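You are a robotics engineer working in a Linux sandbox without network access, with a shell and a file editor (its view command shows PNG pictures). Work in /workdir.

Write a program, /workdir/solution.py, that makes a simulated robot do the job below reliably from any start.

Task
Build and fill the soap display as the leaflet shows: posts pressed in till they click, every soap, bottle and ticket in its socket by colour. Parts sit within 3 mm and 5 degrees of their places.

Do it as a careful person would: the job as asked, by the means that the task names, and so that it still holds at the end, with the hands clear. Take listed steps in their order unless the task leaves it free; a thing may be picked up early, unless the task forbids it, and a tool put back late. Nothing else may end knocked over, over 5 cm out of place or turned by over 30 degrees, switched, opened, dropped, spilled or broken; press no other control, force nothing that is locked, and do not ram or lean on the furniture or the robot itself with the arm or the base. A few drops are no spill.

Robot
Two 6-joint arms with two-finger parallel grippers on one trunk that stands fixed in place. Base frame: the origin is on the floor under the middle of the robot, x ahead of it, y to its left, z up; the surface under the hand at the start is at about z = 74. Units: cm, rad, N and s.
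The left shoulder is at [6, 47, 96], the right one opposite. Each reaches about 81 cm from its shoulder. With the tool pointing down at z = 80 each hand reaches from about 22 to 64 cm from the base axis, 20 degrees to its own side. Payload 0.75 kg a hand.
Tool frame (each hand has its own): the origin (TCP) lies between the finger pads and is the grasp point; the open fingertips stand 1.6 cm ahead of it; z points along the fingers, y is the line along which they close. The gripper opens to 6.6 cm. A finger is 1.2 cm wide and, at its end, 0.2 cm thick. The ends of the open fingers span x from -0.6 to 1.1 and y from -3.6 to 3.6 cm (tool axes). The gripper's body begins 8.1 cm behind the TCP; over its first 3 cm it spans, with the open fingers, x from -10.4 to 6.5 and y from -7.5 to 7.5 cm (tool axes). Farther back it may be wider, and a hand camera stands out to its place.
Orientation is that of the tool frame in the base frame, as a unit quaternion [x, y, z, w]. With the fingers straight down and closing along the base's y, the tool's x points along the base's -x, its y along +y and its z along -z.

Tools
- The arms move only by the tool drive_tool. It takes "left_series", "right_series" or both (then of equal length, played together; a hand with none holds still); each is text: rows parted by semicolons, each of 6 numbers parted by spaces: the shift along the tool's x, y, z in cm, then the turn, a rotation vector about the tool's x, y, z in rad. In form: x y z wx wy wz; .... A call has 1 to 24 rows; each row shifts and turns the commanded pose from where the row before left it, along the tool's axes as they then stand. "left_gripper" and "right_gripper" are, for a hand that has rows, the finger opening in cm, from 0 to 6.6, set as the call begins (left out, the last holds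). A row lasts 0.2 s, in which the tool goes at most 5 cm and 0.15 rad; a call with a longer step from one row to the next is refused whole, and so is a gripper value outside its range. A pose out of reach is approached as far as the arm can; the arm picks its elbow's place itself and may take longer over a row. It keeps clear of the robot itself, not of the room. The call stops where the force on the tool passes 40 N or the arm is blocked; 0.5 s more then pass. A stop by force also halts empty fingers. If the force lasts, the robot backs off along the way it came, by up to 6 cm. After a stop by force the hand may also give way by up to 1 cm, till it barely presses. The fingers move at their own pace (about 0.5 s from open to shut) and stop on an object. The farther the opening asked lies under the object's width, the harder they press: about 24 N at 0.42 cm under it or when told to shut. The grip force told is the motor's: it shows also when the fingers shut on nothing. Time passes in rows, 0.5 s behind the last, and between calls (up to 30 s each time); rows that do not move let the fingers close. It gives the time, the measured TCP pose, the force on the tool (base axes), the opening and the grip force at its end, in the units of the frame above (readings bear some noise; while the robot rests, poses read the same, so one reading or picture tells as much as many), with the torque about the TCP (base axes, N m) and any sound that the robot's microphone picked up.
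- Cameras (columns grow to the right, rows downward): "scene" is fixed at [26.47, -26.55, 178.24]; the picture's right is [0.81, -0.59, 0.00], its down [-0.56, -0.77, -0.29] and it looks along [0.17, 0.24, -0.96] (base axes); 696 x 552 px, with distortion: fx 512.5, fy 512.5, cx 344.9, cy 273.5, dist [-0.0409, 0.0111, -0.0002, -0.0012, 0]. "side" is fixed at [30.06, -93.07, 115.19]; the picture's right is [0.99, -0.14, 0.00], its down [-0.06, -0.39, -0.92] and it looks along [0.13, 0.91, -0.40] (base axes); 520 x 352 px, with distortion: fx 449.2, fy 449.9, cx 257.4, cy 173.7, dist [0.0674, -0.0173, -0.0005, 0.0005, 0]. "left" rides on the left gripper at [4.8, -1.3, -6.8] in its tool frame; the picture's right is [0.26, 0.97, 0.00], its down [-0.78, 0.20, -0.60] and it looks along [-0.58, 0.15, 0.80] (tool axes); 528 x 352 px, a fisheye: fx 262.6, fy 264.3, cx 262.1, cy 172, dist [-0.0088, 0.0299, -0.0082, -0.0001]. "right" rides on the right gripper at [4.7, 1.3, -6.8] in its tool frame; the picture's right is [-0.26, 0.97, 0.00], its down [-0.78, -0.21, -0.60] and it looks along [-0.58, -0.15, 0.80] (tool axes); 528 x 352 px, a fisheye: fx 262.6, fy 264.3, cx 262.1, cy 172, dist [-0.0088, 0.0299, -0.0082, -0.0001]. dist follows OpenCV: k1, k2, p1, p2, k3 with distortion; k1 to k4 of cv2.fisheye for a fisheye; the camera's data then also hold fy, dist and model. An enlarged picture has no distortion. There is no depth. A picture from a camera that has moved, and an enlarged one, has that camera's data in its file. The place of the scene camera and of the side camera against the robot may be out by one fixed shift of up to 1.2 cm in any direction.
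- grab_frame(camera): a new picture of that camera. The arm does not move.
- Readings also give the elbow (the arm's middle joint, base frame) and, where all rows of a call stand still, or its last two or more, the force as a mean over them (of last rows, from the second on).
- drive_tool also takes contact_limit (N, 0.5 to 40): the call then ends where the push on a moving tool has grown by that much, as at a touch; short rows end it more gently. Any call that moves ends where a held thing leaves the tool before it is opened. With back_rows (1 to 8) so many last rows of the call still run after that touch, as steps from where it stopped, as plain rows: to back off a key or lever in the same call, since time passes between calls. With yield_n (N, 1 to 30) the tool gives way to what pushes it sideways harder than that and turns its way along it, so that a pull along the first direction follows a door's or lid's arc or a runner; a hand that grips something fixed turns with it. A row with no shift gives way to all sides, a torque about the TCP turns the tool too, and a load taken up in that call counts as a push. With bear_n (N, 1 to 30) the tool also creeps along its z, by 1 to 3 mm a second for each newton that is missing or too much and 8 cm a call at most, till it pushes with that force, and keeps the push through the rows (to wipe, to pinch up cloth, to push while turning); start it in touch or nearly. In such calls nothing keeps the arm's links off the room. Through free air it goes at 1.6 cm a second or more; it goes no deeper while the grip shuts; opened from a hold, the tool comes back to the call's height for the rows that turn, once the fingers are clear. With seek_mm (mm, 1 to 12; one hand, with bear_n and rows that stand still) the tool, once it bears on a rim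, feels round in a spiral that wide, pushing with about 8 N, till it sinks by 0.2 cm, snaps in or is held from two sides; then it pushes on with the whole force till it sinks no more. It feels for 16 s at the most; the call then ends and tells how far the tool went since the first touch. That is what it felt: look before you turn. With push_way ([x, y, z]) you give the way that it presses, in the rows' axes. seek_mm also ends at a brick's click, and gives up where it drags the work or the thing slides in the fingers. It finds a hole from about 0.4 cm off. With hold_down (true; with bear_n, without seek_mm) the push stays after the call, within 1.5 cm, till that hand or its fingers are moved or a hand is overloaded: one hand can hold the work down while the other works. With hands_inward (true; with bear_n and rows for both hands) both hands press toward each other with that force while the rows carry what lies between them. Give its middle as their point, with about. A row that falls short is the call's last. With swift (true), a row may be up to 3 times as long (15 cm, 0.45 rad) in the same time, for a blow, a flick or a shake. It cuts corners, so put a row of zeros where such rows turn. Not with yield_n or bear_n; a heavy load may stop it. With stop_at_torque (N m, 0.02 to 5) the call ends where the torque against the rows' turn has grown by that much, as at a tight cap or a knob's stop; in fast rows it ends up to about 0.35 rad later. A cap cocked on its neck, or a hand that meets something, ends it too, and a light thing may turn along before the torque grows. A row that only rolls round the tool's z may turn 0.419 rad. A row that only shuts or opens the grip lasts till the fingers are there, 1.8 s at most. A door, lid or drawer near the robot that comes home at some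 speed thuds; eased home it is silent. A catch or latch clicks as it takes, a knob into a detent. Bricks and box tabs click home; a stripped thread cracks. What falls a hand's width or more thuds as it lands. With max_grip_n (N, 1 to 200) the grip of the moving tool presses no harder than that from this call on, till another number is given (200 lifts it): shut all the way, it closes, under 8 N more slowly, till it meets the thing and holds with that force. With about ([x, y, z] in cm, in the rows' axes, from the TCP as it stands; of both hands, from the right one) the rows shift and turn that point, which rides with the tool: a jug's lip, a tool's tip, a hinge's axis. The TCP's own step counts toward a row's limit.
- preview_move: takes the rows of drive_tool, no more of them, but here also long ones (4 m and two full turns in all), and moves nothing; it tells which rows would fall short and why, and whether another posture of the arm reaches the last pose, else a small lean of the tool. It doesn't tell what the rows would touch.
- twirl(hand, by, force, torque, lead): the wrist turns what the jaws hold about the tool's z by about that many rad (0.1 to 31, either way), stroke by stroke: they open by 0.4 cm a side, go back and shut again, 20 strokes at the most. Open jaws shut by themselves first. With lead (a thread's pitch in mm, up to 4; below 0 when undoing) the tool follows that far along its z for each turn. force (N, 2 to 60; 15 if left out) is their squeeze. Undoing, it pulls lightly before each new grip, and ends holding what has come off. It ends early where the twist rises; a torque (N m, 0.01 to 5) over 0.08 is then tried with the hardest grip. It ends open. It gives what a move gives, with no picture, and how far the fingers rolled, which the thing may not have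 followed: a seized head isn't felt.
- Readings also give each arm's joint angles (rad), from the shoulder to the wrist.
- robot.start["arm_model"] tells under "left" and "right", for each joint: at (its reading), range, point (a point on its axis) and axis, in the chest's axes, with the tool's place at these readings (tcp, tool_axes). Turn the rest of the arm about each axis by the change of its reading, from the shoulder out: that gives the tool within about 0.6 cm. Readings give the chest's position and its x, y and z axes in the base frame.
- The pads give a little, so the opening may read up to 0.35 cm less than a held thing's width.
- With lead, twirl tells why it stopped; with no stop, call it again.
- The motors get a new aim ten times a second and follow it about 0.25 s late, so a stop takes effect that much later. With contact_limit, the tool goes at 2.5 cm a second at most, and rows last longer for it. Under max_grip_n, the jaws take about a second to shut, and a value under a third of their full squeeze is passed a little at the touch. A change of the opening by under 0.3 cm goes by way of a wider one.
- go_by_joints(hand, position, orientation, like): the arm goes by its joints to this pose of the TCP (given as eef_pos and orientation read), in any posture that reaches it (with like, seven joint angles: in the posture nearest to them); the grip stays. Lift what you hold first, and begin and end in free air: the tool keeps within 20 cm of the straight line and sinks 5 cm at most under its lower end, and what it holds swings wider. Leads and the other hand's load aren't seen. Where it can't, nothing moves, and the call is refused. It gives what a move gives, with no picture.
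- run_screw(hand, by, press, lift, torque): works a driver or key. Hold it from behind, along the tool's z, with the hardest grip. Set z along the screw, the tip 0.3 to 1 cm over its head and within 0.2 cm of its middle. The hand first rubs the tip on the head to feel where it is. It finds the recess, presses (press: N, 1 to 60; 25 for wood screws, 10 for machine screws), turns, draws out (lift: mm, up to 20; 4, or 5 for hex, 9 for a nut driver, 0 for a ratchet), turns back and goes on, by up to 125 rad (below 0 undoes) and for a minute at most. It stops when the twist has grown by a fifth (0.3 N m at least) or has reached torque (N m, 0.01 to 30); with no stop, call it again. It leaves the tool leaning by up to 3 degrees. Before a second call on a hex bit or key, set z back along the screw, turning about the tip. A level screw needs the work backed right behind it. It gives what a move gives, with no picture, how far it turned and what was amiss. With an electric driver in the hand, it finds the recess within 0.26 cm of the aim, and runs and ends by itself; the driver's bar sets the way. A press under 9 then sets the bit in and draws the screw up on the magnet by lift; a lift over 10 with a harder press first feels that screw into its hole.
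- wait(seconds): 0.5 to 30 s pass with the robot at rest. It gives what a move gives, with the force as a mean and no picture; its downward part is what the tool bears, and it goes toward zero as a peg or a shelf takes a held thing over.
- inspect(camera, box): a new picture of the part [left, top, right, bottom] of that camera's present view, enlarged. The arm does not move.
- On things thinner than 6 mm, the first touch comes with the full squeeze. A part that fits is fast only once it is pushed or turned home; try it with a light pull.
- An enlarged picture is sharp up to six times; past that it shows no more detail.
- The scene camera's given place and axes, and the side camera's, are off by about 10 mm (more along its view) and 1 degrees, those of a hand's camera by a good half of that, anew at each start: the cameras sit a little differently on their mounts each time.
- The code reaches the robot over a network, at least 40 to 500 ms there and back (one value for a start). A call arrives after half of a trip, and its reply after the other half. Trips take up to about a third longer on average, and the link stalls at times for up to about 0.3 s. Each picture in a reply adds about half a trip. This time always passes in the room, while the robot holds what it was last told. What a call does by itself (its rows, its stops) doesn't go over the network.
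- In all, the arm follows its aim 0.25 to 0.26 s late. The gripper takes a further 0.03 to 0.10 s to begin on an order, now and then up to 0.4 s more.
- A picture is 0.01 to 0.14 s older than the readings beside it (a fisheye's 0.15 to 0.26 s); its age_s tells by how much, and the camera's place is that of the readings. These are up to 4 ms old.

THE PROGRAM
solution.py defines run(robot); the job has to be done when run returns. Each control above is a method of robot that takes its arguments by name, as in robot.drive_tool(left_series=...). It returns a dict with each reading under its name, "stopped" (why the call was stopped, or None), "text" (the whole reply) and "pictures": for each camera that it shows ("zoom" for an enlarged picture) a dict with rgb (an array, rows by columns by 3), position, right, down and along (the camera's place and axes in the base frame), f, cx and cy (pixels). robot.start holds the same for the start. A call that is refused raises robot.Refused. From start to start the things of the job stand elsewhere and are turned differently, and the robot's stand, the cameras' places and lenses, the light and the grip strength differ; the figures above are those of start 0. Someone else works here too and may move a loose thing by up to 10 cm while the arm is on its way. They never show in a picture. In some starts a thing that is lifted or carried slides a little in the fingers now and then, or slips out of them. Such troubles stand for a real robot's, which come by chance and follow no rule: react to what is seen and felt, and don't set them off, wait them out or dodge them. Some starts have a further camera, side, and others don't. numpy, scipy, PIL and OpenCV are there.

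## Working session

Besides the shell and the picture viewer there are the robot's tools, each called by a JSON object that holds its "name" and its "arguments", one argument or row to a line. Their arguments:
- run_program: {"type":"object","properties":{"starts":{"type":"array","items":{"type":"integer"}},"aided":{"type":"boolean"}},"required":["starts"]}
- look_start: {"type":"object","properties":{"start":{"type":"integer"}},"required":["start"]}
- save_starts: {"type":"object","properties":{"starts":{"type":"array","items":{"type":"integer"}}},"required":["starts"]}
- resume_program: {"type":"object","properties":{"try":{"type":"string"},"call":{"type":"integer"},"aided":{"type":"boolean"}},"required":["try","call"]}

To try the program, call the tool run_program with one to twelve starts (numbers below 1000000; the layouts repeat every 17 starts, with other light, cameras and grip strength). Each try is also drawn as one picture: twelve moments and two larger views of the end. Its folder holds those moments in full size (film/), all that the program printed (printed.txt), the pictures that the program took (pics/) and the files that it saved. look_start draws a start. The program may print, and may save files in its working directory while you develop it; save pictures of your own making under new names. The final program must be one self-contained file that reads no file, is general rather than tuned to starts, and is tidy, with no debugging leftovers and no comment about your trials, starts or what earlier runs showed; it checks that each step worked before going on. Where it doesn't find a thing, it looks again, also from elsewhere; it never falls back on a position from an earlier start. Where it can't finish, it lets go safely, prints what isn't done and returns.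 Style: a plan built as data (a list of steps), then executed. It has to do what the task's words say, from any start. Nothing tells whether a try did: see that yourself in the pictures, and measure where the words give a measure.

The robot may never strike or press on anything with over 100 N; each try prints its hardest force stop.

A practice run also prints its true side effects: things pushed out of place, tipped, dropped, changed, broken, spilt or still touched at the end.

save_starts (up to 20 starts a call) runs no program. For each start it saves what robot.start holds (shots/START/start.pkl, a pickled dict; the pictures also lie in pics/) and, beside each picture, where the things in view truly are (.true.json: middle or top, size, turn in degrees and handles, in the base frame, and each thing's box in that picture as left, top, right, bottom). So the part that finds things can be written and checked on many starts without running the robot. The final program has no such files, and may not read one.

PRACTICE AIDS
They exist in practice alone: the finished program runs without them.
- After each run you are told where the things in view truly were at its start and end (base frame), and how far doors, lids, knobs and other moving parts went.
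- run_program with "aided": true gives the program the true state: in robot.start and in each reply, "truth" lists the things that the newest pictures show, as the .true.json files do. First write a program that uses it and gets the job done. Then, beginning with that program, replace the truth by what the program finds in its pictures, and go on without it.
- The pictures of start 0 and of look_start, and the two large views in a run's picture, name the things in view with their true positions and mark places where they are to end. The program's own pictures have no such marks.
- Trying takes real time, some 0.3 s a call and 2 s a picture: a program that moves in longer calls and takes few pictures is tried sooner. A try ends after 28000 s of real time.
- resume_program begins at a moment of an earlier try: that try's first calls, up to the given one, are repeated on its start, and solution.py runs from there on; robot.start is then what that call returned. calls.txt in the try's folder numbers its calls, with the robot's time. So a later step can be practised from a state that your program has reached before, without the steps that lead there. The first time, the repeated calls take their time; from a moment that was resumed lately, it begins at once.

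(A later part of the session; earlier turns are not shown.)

```bash
cd /workdir && cat src/f_arm.py src/g_plan.py
```

```text
# ---------------------------------------------------------------- one arm

class Trouble(Exception):
    """A step did not go as it should."""


class NoWay(Trouble):
    """An arm cannot get to where it should."""


def line(A, B, pace):
    """Poses from A (left out) to B, `pace` cm apart at most."""
    step = gap(A, B)
    count = max(1, math.ceil(max(norm(step[:3]) / pace, norm(step[3:]) / min(0.1, 0.06 * pace))))
    return [nudged(A, step * (i + 1) / count) for i in range(count)]


class Arm:
    """Moves one arm by true tool poses, allowing for its calibration, its sag and its joints' friction."""

    SAG = np.array([0, 2.4, 1.9, 16, 8, 35]) / 1000  # rad for each N m of weight
    GIVE = np.array([5, 3.6, 2.6, 15, 9, 35]) / 1000  # rad for each N m that a joint exerts
    STICK = np.array([3.5, 0, 4.5, 2.5, 2.5, 3.5]) / 1000  # rad by which a moving joint trails
    STICK_BY_LOAD = np.array([0, 1.4, 0, 0, 0, 0]) / 1000
    PARKED = np.array([-0.9, 0, 1.5, 0, 1.5, 0])

    def __init__(self, robot, side):
        self.robot, self.side = robot, side
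        start = robot.start
        chest = pose(start["chest position"], np.transpose(start["chest axes"]))
        self.chain = self.nominal = Chain(start["arm_model"][side], chest)
        self.sounds = ""
        self.read(start)
        self.aim = self.nominal.forward(self.q)
        self.lens = View(start["pictures"][side])
        self.mount = self.nominal_mount = inv(self.aim) @ self.lens.T
        self.held = self.in_hand = self.held_width = None

    def __repr__(self):
        return f"{self.side} arm"

    def read(self, reply):
        """Take in a reply; the joint angles are sharpened by the finer reading of the tool's pose."""
        values = {key[len(self.side) + 1:]: value for key, value in reply.items() if key.startswith(self.side)}
        T = pose(values["eef_pos"], Rotation.from_quat(values["orientation"]).as_matrix())
        q = np.array(values["joint angles"], float)[JOINTS]
        weights = np.repeat([0.07, 0.7], 3)
        J = self.nominal.jacobian(q) * weights[:, None]
        self.q = q + np.linalg.solve(J.T @ J + np.eye(6), J.T @ (weights * gap(self.nominal.forward(q), T)))
        self.opening, self.force = values["gripper_width"], np.array(values["ft_force"], float)
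        self.sounds += reply.get("heard") or ""

    def heard(self, reply):
        """Take in the reply to a move, and object if the move was cut short or the load is gone."""
        self.read(reply)
        thing = self.held
        if reply.get("stopped"):
            self.aim = self.nominal.forward(self.q)
        if thing:
            thing.T = self.tool() @ self.in_hand
            if self.opening < 0.6 * self.held_width:
                self.held = None
                raise Trouble(f"the {thing} has slipped out of the fingers")
        if reply.get("stopped"):
            raise Trouble(f"the {self} was stopped ({reply['stopped']})")

    def tool(self):
        return self.chain.forward(self.q)

    def parked(self):
        return np.abs(self.q - self.PARKED).max() < 0.1

    def boxes(self, q=None):
        upper, fore, tool = self.chain.frames(self.q if q is None else q)
        parts = [(upper, UPPER_ARM_BOX), (fore, FOREARM_BOX)] + [(tool, b) for b in hand_boxes(self.opening)]
        return [(frame @ T, half) for frame, (T, half) in parts]

    def camera(self, q, errors):
        return self.nominal.with_errors(errors).forward(q) @ self.nominal_mount @ nudged(np.eye(4), errors[12:])

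    def calibrate(self, postures, cameras):
        """Find the errors of joints, mounting and camera from the camera poses seen in some postures."""
        def misfit(errors):
            return np.r_[(gap(self.camera(postures, errors), cameras) / SIGHTING).ravel(), errors / ARM_ERRORS]
        errors = least_squares(misfit, np.zeros(18), x_scale=ARM_ERRORS, loss="soft_l1").x
        errors = least_squares(misfit, errors, x_scale=ARM_ERRORS, loss="cauchy", f_scale=4).x
        self.chain, self.mount = self.nominal.with_errors(errors), self.nominal_mount @ nudged(np.eye(4), errors[12:])

    def view(self, points=None):
        """A picture by the hand's camera, enlarged round some points if these are given."""
        if points is None:
            picture = self.robot.grab_frame(camera=self.side)["pictures"][self.side]
        else:
            self.lens.T = self.tool() @ self.mount
            picture = self.robot.inspect(camera=self.side, box=self.lens.frame_round(points, self.lens.size.min()))["pictures"]["zoom"]
        view = View(picture, self.lens.grey)
        self.q = self.q + np.linalg.lstsq(self.nominal.jacobian(self.q), gap(
            self.nominal.forward(self.q), view.T @ inv(self.nominal_mount)), rcond=1e-3)[0]
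        view.T = self.tool() @ self.mount
        view.hidden_by = [(self.tool() @ T, half) for T, half in finger_boxes(self.opening)]
        return view

    def lead(self, q, way):
        """The command under which the joints, moving along `way`, come to rest at q."""
        weight = self.nominal.weight(q)
        return q - self.SAG * weight + (self.STICK + self.STICK_BY_LOAD * np.abs(weight)) * np.tanh(way / 0.002)

    def swing(self, q):
        """Go straight through joint space."""
        command = self.lead(q, q - self.q)
        aim = self.nominal.forward(command)
        try:
            self.heard(self.robot.go_by_joints(
                hand=self.side, position=aim[:3, 3].tolist(), like=np.insert(command, 2, 0).tolist(),
                orientation=Rotation.from_matrix(aim[:3, :3]).as_quat().tolist()))
            self.aim = aim
        except self.robot.Refused:
            log("refused swing", self.q, q)
            steps = np.linspace(self.lead(self.q, q - self.q), command, 2 + int(np.abs(q - self.q).max() / 0.07))
            self.drive(self.nominal.forward(steps[1:]))

    def drive(self, aims, opening=None, **options):
        """Send commanded poses as rows."""
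        if opening is not None:
            options[f"{self.side}_gripper"] = float(np.clip(opening, 0, 6.6))
        rows = []
        for aim in aims:
            for part in line(self.aim, aim, 4.8):
                rows.append(" ".join(f"{v:.6f}" for v in gap(np.eye(4), inv(self.aim) @ part)))
                self.aim = part
        for first in range(0, len(rows), 24):
            self.heard(self.robot.drive_tool(**{f"{self.side}_series": ";".join(rows[first:first + 24])}, **options))

    def glide(self, poses, rest=True, push=0, **options):
        """Pass through tool poses, one each row, pressing down with `push` N; at rest the command eases off."""
        q, commands = self.q, []
        for T in poses:
            q, before = self.chain.nearest(T, q), q
            commands.append(self.lead(q, q - before) - push / 100 * self.GIVE * self.chain.jacobian(q)[2])
        if rest:
            commands += [commands[-1], self.lead(q, 0)]
        self.drive(self.nominal.forward(np.array(commands)), **options)

    def move(self, T, pace=2.0, **options):
        self.glide(line(self.tool(), T, pace), **options)

    def settle(self, T, within, tries=3):
        for _ in range(tries):
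            if norm(gap(self.tool(), T)[:3]) < within:
                return
            self.move(T)

    def grip(self, opening, **options):
        self.drive([self.aim] * 2, opening, **options)


ARM_ERRORS = np.array([0.02] * 3 + [0.07] * 3 + [1.8] * 3 + [0.02] * 3 + [0.8] * 3 + [0.012] * 3)
SIGHTING = np.repeat([0.06, 0.002], 3)


# ---------------------------------------------------------------- choosing grips and paths

PAD = np.array([0, 0, 1.1])  # where the fingers touch, in the tool's frame
Grip = namedtuple("Grip", "T width cost")  # the tool's pose in the part's frame
Stance = namedtuple("Stance", "cost hold q")  # hold: the grip's T, turned by one of the part's symmetries

# for each kind: the axis along which the fingers close, the width there, the places to touch (x, y and z values, the
# best first), how far the hand may lean (degrees), and a cost
HOLDS = {
    "base": [(EY, 3.92, (COLUMNS[::2], [-6.24], [-0.3]), 50, 0), (EX, 1.22, ([-13.9, 13.9], [SOAP_ROW], [-0.3]), 20, 0)],
    "support": [(EY, 5.2, ([-0.45, 0.45], [0], [3.0, 3.8, 4.6]), 130, 0), (EY, 3.2, ([-0.45, 0.45], [0], [6.4]), 110, 3),
                (EZ, 5.5, ([-0.45, 0.45], [-2.5, 2.5], [2.75]), 180, 3)],
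    "shelf": [(EY, 5.2, ([0], [0], [0.9, 1.2]), 80, 0), (EY, 5.2, ([-2.5, 2.5], [0], [0.9, 1.2]), 80, 2)],
    "post": [(EX, 1.6, ([0], [-0.3, 0.3], [10.5, 12, 14]), 130, 0), (EY, 1.4, ([-0.3, 0.3], [0], [10.5, 12, 14]), 130, 0)],
    "header": [(EY, 0.6, ([0], [0], [4.8, 5.7]), 90, 0), (EY, 0.6, ([-2.5, 2.5], [0], [4.8, 5.7]), 90, 2)],
    "bottle": [(EX, 3.2, ([0], [0], [4.4, 5.4]), 110, 0)],
    "soap": [(EX, 4.0, ([0], [-0.45, 0, 0.45], [4.4, 5.0, 5.5]), 110, 0), (EY, 2.6, ([0], [0], [4.4, 5.2]), 110, 0)],
    "ticket": [(EX, 3.3, ([0], [0], [2.2, 2.6]), 110, 0), (EY, 0.5, ([0], [0], [2.2, 2.6]), 110, 0),
               (EX, 3.3, ([0], [-0.45, 0.45], [2.2]), 130, 4)],
}
LIFT = 4.0
SPREAD_TO_TAKE, SPREAD_TO_LEAVE = 1.5, 0.6


def grips_for(kind):
    grips, own = [], stacked(Thing(kind, None, np.eye(4)).boxes())
    for axis, width, places, lean, cost in HOLDS[kind]:
        for *point, sign, angle in itertools.product(*places, (1, -1), np.radians(np.arange(-lean, lean + 1, 10))):
            y, z = sign * axis, rot(axis * angle) @ (EX if axis[2] else -EZ)
            R = np.c_[np.cross(y, z), y, z]
            grips.append(Grip(pose(point - R @ PAD, R), width, cost + 2 * (point[2] - places[2][0]) / own[1][0, 2]))
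    grips = Grip(*map(np.array, zip(*grips)))
    palm, halves = stacked(PALM_BOXES + [CAMERA_BOX])
    return pick_row(grips, clearance(grips.T[:, None] @ palm, halves, own) > 0.4)


def pick_row(table, index):
    return type(table)(*(column[index] for column in table))


GRIPS = {kind: grips_for(kind) for kind in HOLDS}


def symmetries(kind):
    return pose(R=about_z(np.arange(0, 6.2, {"bottle": math.pi / 9, "base": 2 * math.pi}.get(kind, math.pi))))


def backed_off(T, by):
    return T @ pose(-by * EZ)


def stand_off(T, by=4.5):
    """A tool pose on the way to or from a grip: the last stretch is vertical, the one before runs along the fingers."""
    return shifted(backed_off(T, by), 1.2 * EZ)


def effort(chain, T):
    """The strain of working at tool poses, with room to lift and to back off, and the better posture for each."""
    q = chain.postures(T)
    cost = chain.strain(q)
    for other in (shifted(T, LIFT * EZ), stand_off(T)):
        beside = chain.postures(other)
        cost = cost + 0.3 * chain.strain(beside) + np.where(np.abs(beside - q).max(-1) < 0.9, 0, np.inf)
    better = cost.argmin(-1)[..., None]
    return np.take_along_axis(cost, better, -1)[..., 0], np.take_along_axis(q, better[..., None], -2)[..., 0, :]


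def crowding(T, openings, obstacles):
    """The cost of the hand's nearness to obstacles at tool poses and on its ways in and out."""
    cost = np.zeros(len(T))
    for opening in np.unique(openings):
        fingers, palm = finger_boxes(min(opening, 6.6)), PALM_BOXES + [CAMERA_BOX]
        for (local, halves), least, ample in ((stacked(palm), 0.3, 2.0), (stacked(fingers), 0.1, 0.7)):
            room = np.where((openings == opening) & np.isfinite(cost), ample, 0)
            for at in (T, stand_off(T), shifted(T, LIFT * EZ), stand_off(T, 1.5)):
                open_ = room > least
                if open_.any():
                    room[open_] = np.minimum(room[open_], clearance(at[open_, None] @ local, halves, obstacles, ample))
            cost += np.where(openings == opening, np.where(room > least, 2 * excess(room, ample, least), np.inf), 0)
    return cost


def stances(arm, kind, T, grips, spread_, obstacles):
    """For each grip, the best way in which an arm can hold a part that lies at T."""
    holds = symmetries(kind)[:, None] @ grips.T
    cost, q = effort(arm.chain, T @ holds)
    ok = np.isfinite(cost) & ((T @ holds)[..., 2, 2] < 0.2)
    cost[~ok] = np.inf
    cost[ok] += crowding(T @ holds[ok], np.broadcast_to(grips.width + spread_, ok.shape)[ok], obstacles)
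    ok = np.isfinite(cost)
    if ok.any():
        room = clearance(arm.chain.frames(q[ok])[1][:, None] @ FOREARM_BOX[0], FOREARM_BOX[1], obstacles)
        cost[ok] += np.where(room > 1.0, excess(room, 3.0, 1.5), np.inf)
    best, each = cost.argmin(0), np.arange(cost.shape[1])
    return Stance(cost[best, each], holds[best, each], q[best, each])


class Router:
    """Finds joint-space ways for an arm, and what it holds, round obstacles."""

    SWEEP = np.array([70, 70, 50, 25, 25, 14])  # cm that the arm's parts move for a rad of each joint

    def __init__(self, arm, obstacles, margin):
        self.chain, self.obstacles, self.margin = arm.chain, obstacles, margin
        load = arm.held.boxes(arm.in_hand) if arm.held else []
        self.local, halves = stacked(finger_hulls(arm.opening) + PALM_BOXES + [CAMERA_BOX] + load)
        self.halves = np.vstack([UPPER_ARM_BOX[1], FOREARM_BOX[1], halves])

    def room(self, q):
        upper, fore, tool = (frame[:, None] for frame in self.chain.frames(q))
        poses = np.concatenate([upper @ UPPER_ARM_BOX[0], fore @ FOREARM_BOX[0], tool @ self.local], 1)
        return clearance(poses, self.halves, self.obstacles, self.margin + 0.1)

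    def clear(self, a, b):
        q = np.linspace(a, b, 3 + int(norm((b - a) * self.SWEEP) / 1.5))
        tcp = self.chain.forward(q)[:, :3, 3]
        if np.linalg.norm(tcp - np.linspace(tcp[0], tcp[-1], len(q)), axis=1).max() > 16 or \
                tcp[:, 2].min() < min(tcp[0, 2], tcp[-1, 2]) - 3.5:
            return False
        needed = np.full(len(q), self.margin)
        for end, room in self.ends:
            needed = np.minimum(needed, room - 0.2 + 0.1 * np.linalg.norm((q - end) * self.SWEEP, axis=1))
        return all(np.all(self.room(q[first::3]) >= needed[first::3]) for first in range(3))

    def stops(self, start, goal, count, random):
        """Postures to pass through: above and behind both ends, and between them."""
        ends = np.array([start, goal])[random.integers(2, size=count)]
        T = self.chain.forward(ends)
        T = shifted(T, random.uniform(0, 20, (count, 1)) * EZ - random.uniform(0, 12, (count, 1)) * T[:, :3, 2]
                    + random.uniform(0, 0.25, (count, 1)) * (self.chain.root[:3, 3] - T[:, :3, 3]) * [1, 1, 0])
        near = np.array([self.chain.nearest(*pair) for pair in zip(T, ends)])
        between = near + random.uniform(0, 1, (count, 1)) * (near[::-1] - near) + random.normal(size=(count, 6)) * 8 / self.SWEEP
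        q = np.vstack([near, between])
        q = q[(self.chain.room(q) > 0.08) & (np.abs(q[:, 4]) > 0.15)]
        return q[self.room(q) > self.margin] if len(q) else q

    def route(self, start, goal):
        """The postures of a short way: the shortest path through random stops, its legs checked only when used."""
        self.ends = list(zip((start, goal), self.room(np.array([start, goal]))))
        if self.clear(start, goal):
            return [goal]
        for count in (30, 120):
            nodes = np.vstack([start, goal, self.stops(start, goal, count, np.random.default_rng(count))])
            lengths = np.linalg.norm((nodes[:, None] - nodes) * self.SWEEP, axis=2) + 20
            checked = set()
            for _ in range(12 * count):
                distance, before = dijkstra(lengths, indices=0, return_predecessors=True)
                if np.isinf(distance[1]):
                    break
                path = [1]
                while path[0]:
                    path.insert(0, before[path[0]])
                for leg in zip(path, path[1:]):
                    if leg not in checked and not self.clear(*nodes[list(leg)]):
                        lengths[leg] = lengths[leg[::-1]] = np.inf
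                        break
                    checked.add(leg)
                else:
                    return list(nodes[path[1:]])
        return None
```

```bash
cd /workdir && cat src/h_bench.py
```

```text
# ---------------------------------------------------------------- what is known of the bench

COLOURS = ["pink", "yellow", "green", "blue", "purple"]  # the leaflet's order, from the left
IN_HOLDER = TABLE + 0.4

# what to look for, large things first: kind, paint, and how it is laid out
INVENTORY = ([("leaflet", "white", rot(-0.53 * EX), TABLE + 1), ("base", "wood", UPRIGHT, TABLE),
              ("shelf", "wood", UPRIGHT, TABLE), ("header", "teal", UPRIGHT, IN_HOLDER)]
             + [("support", "wood", ON_SIDE, TABLE)] * 2
             + [("soap", colour, UPRIGHT, TABLE) for colour in COLOURS]
             + [("bottle", colour, UPRIGHT, TABLE) for colour in ("orange", "orange", "white", "white")]
             + [("post", "white", ON_FACE, TABLE)] * 2 + [("rack", "dark", UPRIGHT, TABLE)]
             + [("ticket", colour, UPRIGHT, IN_HOLDER) for colour in COLOURS])


def on_its_level(thing, shift, turn):
    """The covariance of a thing that may lie somewhat shifted and turned, but neither higher nor tilted."""
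    turn = 0.002 if thing.shape.drums and abs(thing.T[2, 2]) > 0.9 else turn
    return spread([shift, shift, 0.02], [0.002, 0.002, turn], pose(thing.middle()), thing.T[:3, 3])


class SceneCamera:
    def __init__(self, robot):
        self.robot = robot
        self.whole = View(robot.start["pictures"]["scene"])

    def picture(self, frame=None):
        if frame is None:
            view = View(self.robot.grab_frame(camera="scene")["pictures"]["scene"], self.whole.grey)
        else:
            view = View(self.robot.inspect(camera="scene", box=frame)["pictures"]["zoom"], self.whole.grey)
        view.T = self.whole.T
        return view

    def close_up(self, points):
        """An enlarged picture round some points, or None where they are out of view."""
        if self.whole.shows(self.whole.project(points)).mean() < 0.5:
            return None
        return self.picture(self.whole.frame_round(points, self.whole.size))

    def overview(self):
        """The whole view, sharpened where the arms can reach."""
        tiles = [(x, y, TABLE) + CORNERS * (12, 16, 0) for x in (34, 58) for y in (-32, 0, 32)]
        return Overview([view for view in [self.picture(), *map(self.close_up, tiles)] if view])


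class Bench:
    def __init__(self, robot):
        self.scene = SceneCamera(robot)
        self.things, self.missing, self.clutter, self.seated = [], [], [], {}

    def all(self, kind):
        return [thing for thing in self.things if thing.kind == kind]

    def lookalikes(self, thing):
        return [other for other in self.things
                if other is not thing and (other.kind == "leaflet" or set(other.paints) & set(thing.paints))]

    def survey(self):
        """Find everything, and the scene camera's true height and tilt."""
        top = self.scene.overview()
        self.things, self.missing = [], []
        for kind, paint, R, level in INVENTORY:
            thing = Thing(kind, paint)
            where = top.seen & ~top.covered(self.lookalikes(thing))
            if kind == "ticket":
                where &= top.covered(self.all("rack"), 2.5)
            found = top.match(thing, [(R, level)], where & ((top.x < 82) | (kind == "leaflet")))
            if found and found[0][0] > 0.15:
                thing.T = found[0][1]
                self.things.append(thing)
            elif kind in ("leaflet", "base", "header", "rack"):
                raise Trouble(f"the {thing} is not to be seen")
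            else:
                thing.T = self.base.T
                self.missing.append(thing)
            if kind == "base":
                self.base = thing
                self.level_camera(top)
        header, = self.all("header")
        free = {thing: on_its_level(thing, 0.5, 0.08) for thing in self.things}
        free.update({top: spread([0.01, 0.01, 1], [0.02, 0.02, 1e-4]), self.things[0]: spread(1.5, 0.1)})
        Fit([top], self.things, free, self.things, reaches=(9, 5, 3))
        self.things.append(Thing("stand", "dark", shifted(header.T, (TABLE - IN_HOLDER) * EZ)))
        straight_down = pose(self.scene.whole.T[:3, 3], np.c_[-EY, -EX, -EZ])
        self.scene.whole.T, self.scene.whole.grey = top.T @ inv(straight_down) @ self.scene.whole.T, top.grey
        self.top = top
        corners = np.vstack([thing.corners() for thing in self.things[1:]])
        self.near_edge, self.left_edge = corners[:, 0].min(), corners[:, 1].max()
        self.clutter = top.clutter(top.seen & ~top.covered(self.things, 1.5) & (top.x > self.near_edge)
                                   & (top.x < 78) & (top.y < self.left_edge))
        for thing in self.all("support"):
            if thing.T[1, 2] > 0:  # its ends look alike; the one on the right counts as its top
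                thing.T = turned(thing.T, math.pi * EZ, thing.middle())
        for thing in self.all("post"):
            self.tell_ends(thing, self.scene.close_up(thing.corners()), on_its_level(thing, 0.4, 0.04))

    def locate(self, views, thing, covariance, caution=0.002):
        """Adjust a thing to some pictures; give the share of its contour that they bear out."""
        priors = {body: body.T for body in (thing, *views)}
        free = {view: spread(0.08, 0.002) for view in views if len(views) > 1}
        search(thing, covariance, contours(views, [thing], self.things), caution)
        fit = Fit(views, [thing], {thing: covariance, **free}, self.things, priors)
        if not isinstance(views[0], Overview): snap(fit, views, "s")
        for view in views:
            view.T = priors[view]
        return fit.support(thing)[0]

    def locate_display(self, views, shift, turn):
        search(self.base, on_its_level(self.base, shift, turn), contours(views, self.display(), self.things))
        self.follow_base()
        share = self.locate(views, self.base, on_its_level(self.base, 0.2, 0.02))
        self.follow_base()
        return share

    def guesses(self, top, thing):
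        """For each place where an overview may show a missing part, the poses in which it could lie there."""
        last, levels = thing.T, {TABLE} | {round(part.corners()[:, 2].max(), 1) for part in (self.base, *self.all("shelf"))}
        where = top.seen & ~top.covered(self.lookalikes(thing)) & (np.hypot(top.x - 40, top.y / 1.5) < 42)
        found = top.match(thing, list(itertools.product(RESTS[thing.kind], levels)), where, 40)
        poses = [T for score, T in found if score > 0.2] + [last] + [self.base.T @ pose(step.seat) for step in PLAN
                                                                    if (step.kind, step.paint) == (thing.kind, thing.paint)]
        local, halves = stacked(thing.boxes(np.eye(4)))
        poses = [T for T in poses if -1.5 < clearance(T @ local, halves, stacked(self.obstacles())) < 0.6]
        for _ in range(3):
            if poses:
                places = top.project([apply(T, thing.shape.blocks[0][0]) for T in poses])
                here = np.linalg.norm(places - places[0], axis=1) < 4 * top.SCALE
                yield list(itertools.compress(poses, here))
                poses = list(itertools.compress(poses, ~here))

    def lose(self, thing):
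        self.things.remove(thing)
        self.seated.pop(thing, None)
        self.missing.append(thing)

    def done(self):
        """The seated parts, each with its step."""
        return [(thing, step) for step in PLAN for thing, T in self.seated.items() if np.allclose(T[:3, 3], step.seat)]

    def tell_ends(self, thing, view, covariance):
        """Fit a thing as it was found and turned end for end, and keep the better fit."""
        fits = []
        for thing.T in (thing.T, turned(thing.T, math.pi * EZ, (thing.corners().max(0) + thing.corners().min(0)) / 2)):
            fits.append((self.locate([view], thing, covariance), thing.T))
        thing.T = max(fits, key=lambda fit: fit[0])[1]
        log("ends", thing, [round(float(f[0]), 2) for f in fits], thing.T[:3, 2])

    def level_camera(self, top):
        """Take the camera's height from the size in which it shows the base."""
        self.tell_ends(self.base, top, spread([0.6, 0.6, 2], [0.01, 0.01, 0.05]))
        rise = (TABLE + 2.2 - self.base.T[2, 3]) * EZ
        top.T, self.base.T = shifted(top.T, rise), pose(self.base.T[:3, 3] + rise, about_z(heading(self.base.T[:3, 0])))

    def display(self):
        return [self.base, *self.seated]

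    def loose(self):
        return [thing for thing in self.things if thing.kind in HOLDS and thing not in self.display()]

    def standing(self, but=()):
        return self.clutter + [b for thing in self.things if thing not in but for b in thing.boxes()]

    def obstacles(self, but=()):
        table = box((15, 120), (-150, 70), (TABLE - 20, TABLE - 0.15))
        trunk = box((-15, 13), (-30, 30), (TABLE - 20, TABLE + 22))
        return [table, trunk] + self.standing(but)

    def overhang(self, thing, poses):
        """How far a thing at these poses would stand out of the part of the table on which the kit was laid."""
        corners = poses[..., :3, :3] @ thing.corners(np.eye(4)).T + poses[..., :3, 3:]
        return np.maximum(self.near_edge - corners[..., 0, :].min(-1), corners[..., 1, :].max(-1) - self.left_edge)

    @contextlib.contextmanager
    def imagined(self):
        """Whatever is changed within is put back afterwards."""
        poses, seated = [thing.T for thing in self.things], dict(self.seated)
        try:
            yield
        finally:
            self.seated = seated
            for thing, T in zip(self.things, poses):
                thing.T = T

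    def follow_base(self):
        for thing, T in self.seated.items():
            thing.T = self.base.T @ T
```

```bash
cd /workdir && cat src/i_planner.py
```

```text
# ---------------------------------------------------------------- the leaflet's steps, and how to bring them within reach

# seat: the part's place in the base's frame; into: the kind of part that has its socket; depth: that socket's
Step = namedtuple("Step", "kind paint seat into depth")

PLAN = ([Step("support", "wood", (x, y, 0), "base", 1.1) for x, y in SUPPORT_SLOTS]
        + [Step("shelf", "wood", (0, 2.6, 5.5), "support", 1.1)]
        + [Step("post", "white", (x, y, 0), "base", 1.2) for x, y in POST_HOLES]
        + [Step("header", "teal", (0, 6.6, 19.3), "post", 2.2)]
        + [Step("bottle", paint, (x, 2.6, 6.1), "shelf", 1.2) for x, paint in zip(BOTTLE_WELLS, ("orange", "white", "white", "orange"))]
        + [Step("soap", paint, (x, SOAP_ROW, -1.2), "base", 1.2) for x, paint in zip(COLUMNS, COLOURS)]
        + [Step("ticket", paint, (x, TICKET_ROW, -1.2), "base", 1.2) for x, paint in zip(COLUMNS, COLOURS)])

# the base is slid to one place for each of these; the header would creep along its forks if it were slid later
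STAGES = [("support", "shelf"), ("post", "header", "bottle", "soap", "ticket")]

Transfer = namedtuple("Transfer", "cost arm thing goal width take put step", defaults=[None])
Demand = namedtuple("Demand", "arm holds costs")  # tool poses in some frame, any one of which would do
Stroke = namedtuple("Stroke", "arm grip q path blockers")  # the poses through which the base slides; things in its way
Shift = namedtuple("Shift", "estimate spent strokes end")
STROKE_COST, ASIDE_COST, RELAY_COST, UNDONE_COST = 4.0, 5.0, 8.0, 50.0
MOVABLE = ("soap", "bottle", "support", "post", "shelf")  # these may be put aside, in this order
RELAY_COSTS = {"shelf": 20.0, "header": np.inf, "ticket": 14.0}  # these lack room, or hardly stand


def demand(arm, holds, costs):
    """Of the holds with a finite cost, the cheapest for each orientation of the hand."""
    holds, costs = holds.reshape(-1, 4, 4), np.broadcast_to(costs, holds.shape[:-2]).ravel()
    order = np.argsort(costs)[:np.isfinite(costs).sum()]
    order = order[np.unique(np.rint(50 * holds[order, :3, :2]).astype(int).reshape(-1, 6), axis=0, return_index=True)[1]]
    return Demand(arm, holds[order], costs[order])


def least_cost(demands, frames):
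    """For each frame, the cost of the easiest way to meet one of the demands there."""
    best = np.full(len(frames), np.inf)
    for arm, holds, costs in demands:
        wrists = (frames[:, :3] @ backed_off(holds, arm.chain.hand)[:, :, 3].T) - arm.chain.root[:3, 3:]
        span = np.linalg.norm(wrists, axis=1) / (arm.chain.upper + arm.chain.fore)
        likely = np.argsort(costs + excess(span, 0.8, 0.93) + 100 * (span > 0.98), axis=1)[:, :6]
        frame, rank = np.nonzero(np.take_along_axis(span, likely, 1) < 0.98)
        hold = likely[frame, rank]
        np.minimum.at(best, frame, costs[hold] + effort(arm.chain, frames[frame] @ holds[hold])[0])
    return best


def arcs(points, angles, lengths):
    """How the base slides, in its own frame, when it is pulled at these points in these directions."""
    turns = np.outer(points[:, 0] * np.sin(angles) - points[:, 1] * np.cos(angles), lengths) / 13.0 ** 2
    chords = about_z(angles[:, None] + turns / 2)[..., 0] * (lengths * np.sinc(turns / 2 / math.pi))[..., None]
    return pose(chords, about_z(turns))


class Planner:
    def __init__(self, arms, bench):
        self.arms, self.bench, self.random = arms, bench, np.random.default_rng(0)
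        self.grips = dict(GRIPS)

    def shun(self, kind, hold):
        """Make the grips that resemble one which has failed dearer."""
        grips = self.grips[kind]
        alike = ((symmetries(kind)[:, None] @ grips.T)[..., :3, 2] @ hold[:3, 2]).max(0) > 0.97
        self.grips[kind] = grips._replace(cost=grips.cost + alike)

    def parts_for(self, step):
        return [thing for thing in self.bench.loose() if (thing.kind, thing.paint) == (step.kind, step.paint)]

    def stances(self, thing, T, spread_, gone=(), extra=()):
        obstacles = stacked([*self.bench.obstacles(but=[thing, *gone]), *extra])
        return [stances(arm, thing.kind, T, GRIPS[thing.kind], spread_, obstacles) for arm in self.arms]

    def transfer(self, thing, goal, takes=None, puts=None):
        """The easiest way to carry a thing to a goal in one grip; its cost is infinite where there is none."""
        grips, ways = self.grips[thing.kind], []
        takes, puts = takes or self.stances(thing, thing.T, SPREAD_TO_TAKE), puts or self.stances(thing, goal, SPREAD_TO_LEAVE)
        for arm, take, put in zip(self.arms, takes, puts):
            cost = grips.cost + take.cost + put.cost
            best = cost.argmin()
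            ways.append(Transfer(cost[best], arm, thing, goal, grips.width[best], pick_row(take, best), pick_row(put, best)))
        return min(ways, key=lambda way: way.cost)

    def spots(self, thing, keep_out, count=9000):
        """Free places for a thing, and a cost for each that grows with its neighbours' nearness."""
        bench, random = self.bench, self.random
        rests = [thing.T[:3, :3]] if thing.kind in ("support", "post", "shelf") else [UPRIGHT, thing.T[:3, :3]]
        rests = np.array([thing.resting(squared_up(R), np.zeros(2)) for R in rests])[random.integers(len(rests), size=count)]
        places, turns = random.uniform((20, -40, 0), (62, 45, 0), (count, 3)), random.uniform(0, 2 * math.pi, count)
        places[::3], turns[::3] = random.normal(thing.middle() * (1, 1, 0), (8, 5, 0), (count // 3, 3)), random.normal(0, 0.2, count // 3)
        for shelf in bench.all("shelf") * (thing.kind == "support"):  # lying between the arms, it serves as a table too
            places[:300] = apply(shelf.T, random.uniform((-8, 0, 1.8), (8, 0, 1.8), (300, 3))) - TABLE * EZ
        poses = pose(places, about_z(turns)) @ rests
        local, halves = stacked(thing.boxes(np.eye(4)))
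        room = clearance(poses[:, None] @ local, halves, stacked(bench.standing(but=[thing]) + list(keep_out)), 6.0)
        room[(places[:, 2] > 1) & (room > -0.3)] = 4.0
        free = (room > 1.2) & (bench.overhang(thing, poses) < 0.5)
        return poses[free], excess(room[free], 6.0, 2.5)

    def detour(self, thing, puts=None, keep_out=(), to_come=()):
        """The easiest transfer to a free spot, from which a second one reaches the stances `puts`, if given."""
        grips, (spots, cost) = self.grips[thing.kind], self.spots(thing, keep_out)
        takes = self.stances(thing, thing.T, SPREAD_TO_TAKE)
        holds = symmetries(thing.kind)[:, None] @ grips.T
        hope = cost + sum(least_cost([demand(arm, holds, grips.cost + end.cost) for arm, end in zip(self.arms, ends)], spots)
                          for ends in (takes, puts or takes))
        ways = []
        for i in np.argsort(hope)[:min(40, np.isfinite(hope).sum())]:
            there = self.stances(thing, spots[i], SPREAD_TO_TAKE, extra=to_come)
            first = self.transfer(thing, spots[i], takes, there)
            total = cost[i] + first.cost + self.transfer(thing, None, there, puts or takes).cost
            if np.isfinite(total):
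                ways.append(first._replace(cost=total))
                if len(ways) == 4:
                    break
        return min(ways, key=lambda way: way.cost, default=Transfer(np.inf, None, thing, thing.T, 0, None, None))

    def next_move(self, step):
        """The transfer to make next for a step: its part to its seat or to a handier spot, or a neighbour out of the way."""
        goal, parts = self.bench.base.T @ pose(step.seat), self.parts_for(step)
        puts = self.stances(parts[0], goal, SPREAD_TO_LEAVE)
        ways = [self.transfer(part, goal, puts=puts)._replace(step=step) for part in parts]
        if min(way.cost for way in ways) > RELAY_COST:
            extra = RELAY_COSTS.get(step.kind, RELAY_COST) - 4
            ways += [way._replace(cost=way.cost + extra) for way in (self.detour(part, puts) for part in parts)]
        if np.isinf(min(way.cost for way in ways)) and np.isinf(self.grip_cost(parts[0])):
            near = [other for other in self.neighbours(parts[0], 10.0) if other not in parts and other.kind != "header"]
            if np.isfinite(self.grip_cost(parts[0], near)):
                for other in near:
                    way = self.detour(other, keep_out=[(T, half + 10) for T, half in parts[0].boxes()])
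                    ways.append(way._replace(cost=way.cost + min(self.grip_cost(parts[0], [other]), 20)))
        return min(ways, key=lambda way: way.cost)

    def neighbours(self, thing, within):
        return [other for other in self.bench.loose()
                if other is not thing and clearance(*stacked(other.boxes()), stacked(thing.boxes()), within) < within]

    def grip_cost(self, thing, gone=()):
        return min(take.cost.min() for take in self.stances(thing, thing.T, SPREAD_TO_TAKE, gone))

    def outlook(self, steps, shift):
        """For each part that a shift would sweep or hem in: the stances at its seat, and the display by then."""
        bench = self.bench
        wanted = {thing: (None, []) for stroke in shift.strokes for thing in stroke.blockers}
        with bench.imagined():
            bench.base.T = shift.end
            for step in steps:
                bench.follow_base()
                cost, part = min(((self.grip_cost(part), part) for part in self.parts_for(step)), key=lambda pair: pair[0])
                if part in wanted or part.kind in MOVABLE and cost > RELAY_COST and self.grip_cost(part, bench.display()) < cost - 3:
                    wanted[part] = (self.stances(part, bench.base.T @ pose(step.seat), SPREAD_TO_LEAVE),
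                                    [b for thing in bench.display() for b in thing.boxes()])
                bench.seated[part] = pose(step.seat)
        return wanted

    def clear_and_slide(self, steps, shift):
        """Imagine a shift's strokes, with the parts in its way put aside as soon as they can be; None if they cannot."""
        bench, actions, wanted = self.bench, [], self.outlook(steps, shift)
        yard = [(pose(shift.end[:3, 3]), np.array([30, 19, 5]))]
        for i, stroke in enumerate([*shift.strokes, None]):
            swept = [b for later in shift.strokes[i:] for T in later.path[::-2] for b in bench.base.boxes(T)]
            for thing in sorted(wanted, key=lambda part: MOVABLE.index(part.kind)):
                (puts, to_come), keep_out = wanted[thing], swept + yard * (thing.kind in ("soap", "bottle"))
                move = self.detour(thing, puts, keep_out, to_come)
                if np.isinf(move.cost) and puts:
                    move = self.detour(thing, None, keep_out, to_come)
                if np.isfinite(move.cost):
                    actions.append(move)
                    thing.T = move.goal
                    del wanted[thing]
                elif stroke and thing in stroke.blockers:
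                    log("  stuck", thing, i)
                    return None
            if stroke:
                actions.append(stroke)
                bench.base.T = stroke.path[-1]
                bench.follow_base()
        return actions

    def rehearse(self, steps, limit):
        """Imagine some steps and give their cost; one that cannot be done counts much."""
        bench, cost = self.bench, 0
        for step in itertools.takewhile(lambda _: cost < limit, steps):
            own = 0
            for _ in range(3):
                move = self.next_move(step)
                move.thing.T, own = move.goal, own + move.cost
                if move.step or np.isinf(own):
                    break
            cost += min(own if move.step else np.inf, UNDONE_COST * (2 if step is steps[0] else 1))
            bench.seated[move.thing if move.step else self.parts_for(step)[0]] = pose(step.seat)
            bench.follow_base()
        return cost

    def arrangement(self, steps):
        """The transfers and strokes that bring the base to where some steps are easiest, their own trouble counted."""
        best, least, tried = [], np.inf, []
        for shift in sorted(self.shifts(steps), key=lambda other: other.estimate):
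            if len(tried) == 14 or 1.2 * shift.estimate + 2 > least:
                break
            if not shift.strokes or all(norm(gap(shift.end, other) / np.repeat([3.5, 0.25], 3)) > 1 for other in tried):
                tried.append(shift.end)
                with self.bench.imagined():
                    actions = self.clear_and_slide(steps, shift)
                    if actions is None:
                        continue
                    cost = shift.spent + sum(ASIDE_COST + 0.2 * move.cost for move in actions if isinstance(move, Transfer))
                    cost += self.rehearse(steps, least - cost)
                log("  rehearsed", shift.end[:2, 3], math.degrees(heading(shift.end[:3, 0])), [getattr(a, "thing", a.arm.side[0]) for a in actions], shift.estimate, cost)
                if cost < least:
                    best, least = actions, cost
        return best

    def display_boxes(self, seated):
        """The table and the seated parts, in the base's frame."""
        return [box((-60, 60), (-60, 60), (-9, -2.35))] + [b for thing, T in seated.items() for b in thing.boxes(T)]

    def demands(self, steps):
        """For each step, the tool poses in the base's frame that would seat its part; then those that slide it on."""
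        seated = dict(self.bench.seated)
        for step in steps:
            grips = self.grips[step.kind]
            takes = {thing: np.array([take.cost for take in self.stances(thing, thing.T, SPREAD_TO_TAKE, seated)])
                     for thing in self.parts_for(step) if thing not in seated}
            thing = min(takes, key=lambda part: takes[part].min())
            holds = pose(step.seat) @ symmetries(step.kind)[:, None] @ grips.T
            cost, down = np.full(holds.shape[:2], np.inf), holds[..., 2, 2] < 0.2
            cost[down] = crowding(holds[down], np.broadcast_to(grips.width + SPREAD_TO_LEAVE, down.shape)[down],
                                  stacked(self.display_boxes(seated) + self.bench.base.boxes(np.eye(4))))
            relay = RELAY_COSTS.get(step.kind, RELAY_COST) + min(takes[thing].min(), RELAY_COST)
            yield [demand(arm, holds, cost + grips.cost + np.minimum(take, relay)) for arm, take in zip(self.arms, takes[thing])]
            seated[thing] = pose(step.seat)
        if len(seated) < len(PLAN):
            grips = self.base_grips(seated)
            yield [demand(arm, grips.T, grips.cost) for arm in self.arms]

    def base_grips(self, seated):
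        grips, around = self.grips["base"], stacked(self.display_boxes(seated))
        return grips._replace(cost=grips.cost + 0.5 * crowding(grips.T, grips.width + SPREAD_TO_TAKE, around))

    def pulls(self, arm, frames, grips, around):
        """Random strokes from some poses of the base: (index of the pose, grips, postures, paths, cost at each point)."""
        origin, grips = self.random.integers(len(frames), size=12000), pick_row(grips, self.random.integers(len(grips.T), size=12000))
        cost, q = effort(arm.chain, frames[origin] @ grips.T)
        keep = np.flatnonzero(cost + grips.cost < 5)[:min(2500, 700 * len(frames))]
        origin, grips, cost, q = origin[keep], pick_row(grips, keep), cost[keep], q[keep]
        lengths = np.arange(0, 21, 1.25)
        paths = frames[origin, None] @ arcs((grips.T @ pose(PAD))[:, :3, 3], self.random.uniform(0, 2 * math.pi, len(q)), lengths)
        tools = paths @ grips.T[:, None]
        postures = arm.chain.postures(tools)
        postures = postures[np.arange(len(q)), :, np.abs(postures[:, 0] - q[:, None]).sum(-1).argmin(-1)]
        smooth = np.abs(np.diff(postures, axis=1, prepend=postures[:, :1])).max(-1) < 0.5
        local, halves = stacked(PALM_BOXES + [CAMERA_BOX] + finger_hulls(3.0)[1:])
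        smooth[:, ::2] &= clearance(tools[:, ::2, None] @ local, halves, around, 0.3) > 0.2
        strain = np.maximum.accumulate(np.where(smooth, arm.chain.strain(postures), np.inf), axis=1)
        return origin, grips, q, paths, STROKE_COST + (grips.cost + 0.3 * cost)[:, None] + 0.5 * strain + 0.04 * lengths

    def shifts(self, steps):
        """Ways to slide the base, each with an estimate of what it and some steps after it would cost."""
        bench, demands, grips = self.bench, list(self.demands(steps)), self.base_grips(self.bench.seated)
        movable = [thing for thing in bench.loose() if thing.kind in MOVABLE]
        strip = [box((0, bench.near_edge + 6), (-60, 60), (TABLE, TABLE + 1)) for thing in movable if thing.kind == "shelf"]
        around, fixed = stacked(bench.standing(bench.display())), stacked(bench.standing(bench.display() + movable) + strip)
        (slab, half), = bench.base.boxes(np.eye(4))

        def too_near(paths, obstacles):
            room = clearance(paths[:, :, None] @ slab, half + 20 * EZ, obstacles, 1.6)
            return np.logical_or.accumulate(room < np.minimum(1.5, room[:, :1] - 0.1 + 0.12 * np.arange(room.shape[1])), axis=1)

        def total(frames, spent, limit):
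            spent = spent + excess(bench.overhang(bench.base, frames), 0.5, 2.0)
            for step_demands in demands:
                hopeful = spent < limit
                spent[hopeful] += np.minimum(least_cost(step_demands, frames[hopeful]),
                                             UNDONE_COST * (2 if step_demands is demands[0] else 1))
            return spent

        frames, spent, moved, ways = bench.base.T[None], np.zeros(1), np.zeros((1, len(movable)), bool), [[]]
        found, known = [Shift(total(frames, spent, np.inf)[0], 0, [], bench.base.T)], {}
        for _ in range(6):
            reached, limit = {}, min(shift.estimate for shift in found) + 15
            for arm in self.arms:
                origin, held, q, paths, cost = self.pulls(arm, frames, grips, around)
                cost[too_near(paths, fixed) | np.logical_or.accumulate(bench.overhang(bench.base, paths) > 5, axis=1)] = np.inf
                swept = np.zeros((*cost.shape, len(movable)), bool)
                for thing in movable:
                    room_for_it = self.neighbours(thing, 8.0) if thing.kind == "shelf" else []
                    together = [other is thing or other in room_for_it and other.kind in ("soap", "bottle") for other in movable]
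                    swept[..., together] |= too_near(paths, stacked(thing.boxes()))[..., None]
                swept &= ~moved[origin, None]
                cost += spent[origin, None] + ASIDE_COST * swept.sum(-1)
                cells = np.rint(np.dstack([paths[..., :2, 3] / 2, np.arctan2(paths[..., 1, 0], paths[..., 0, 0]) / 0.14])).tolist()
                for i, j in np.argwhere(cost < limit - len(steps)).tolist():
                    cell = tuple(cells[i][j])
                    if j > 1 and cost[i, j] < known.get(cell, np.inf):
                        stroke = Stroke(arm, pick_row(held, i), q[i], paths[i, :j + 1], list(itertools.compress(movable, swept[i, j])))
                        known[cell] = cost[i, j]
                        reached[cell] = paths[i, j], cost[i, j], moved[origin[i]] | swept[i, j], ways[origin[i]] + [stroke]
            if not reached:
                break
            *columns, ways = zip(*reached.values())
            frames, spent, moved = map(np.array, columns)
            found += [Shift(estimate, spent[i] - ASIDE_COST * moved[i].sum(), ways[i], frames[i])
                      for i, estimate in enumerate(total(frames, spent, limit)) if estimate < limit]
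        return found
```

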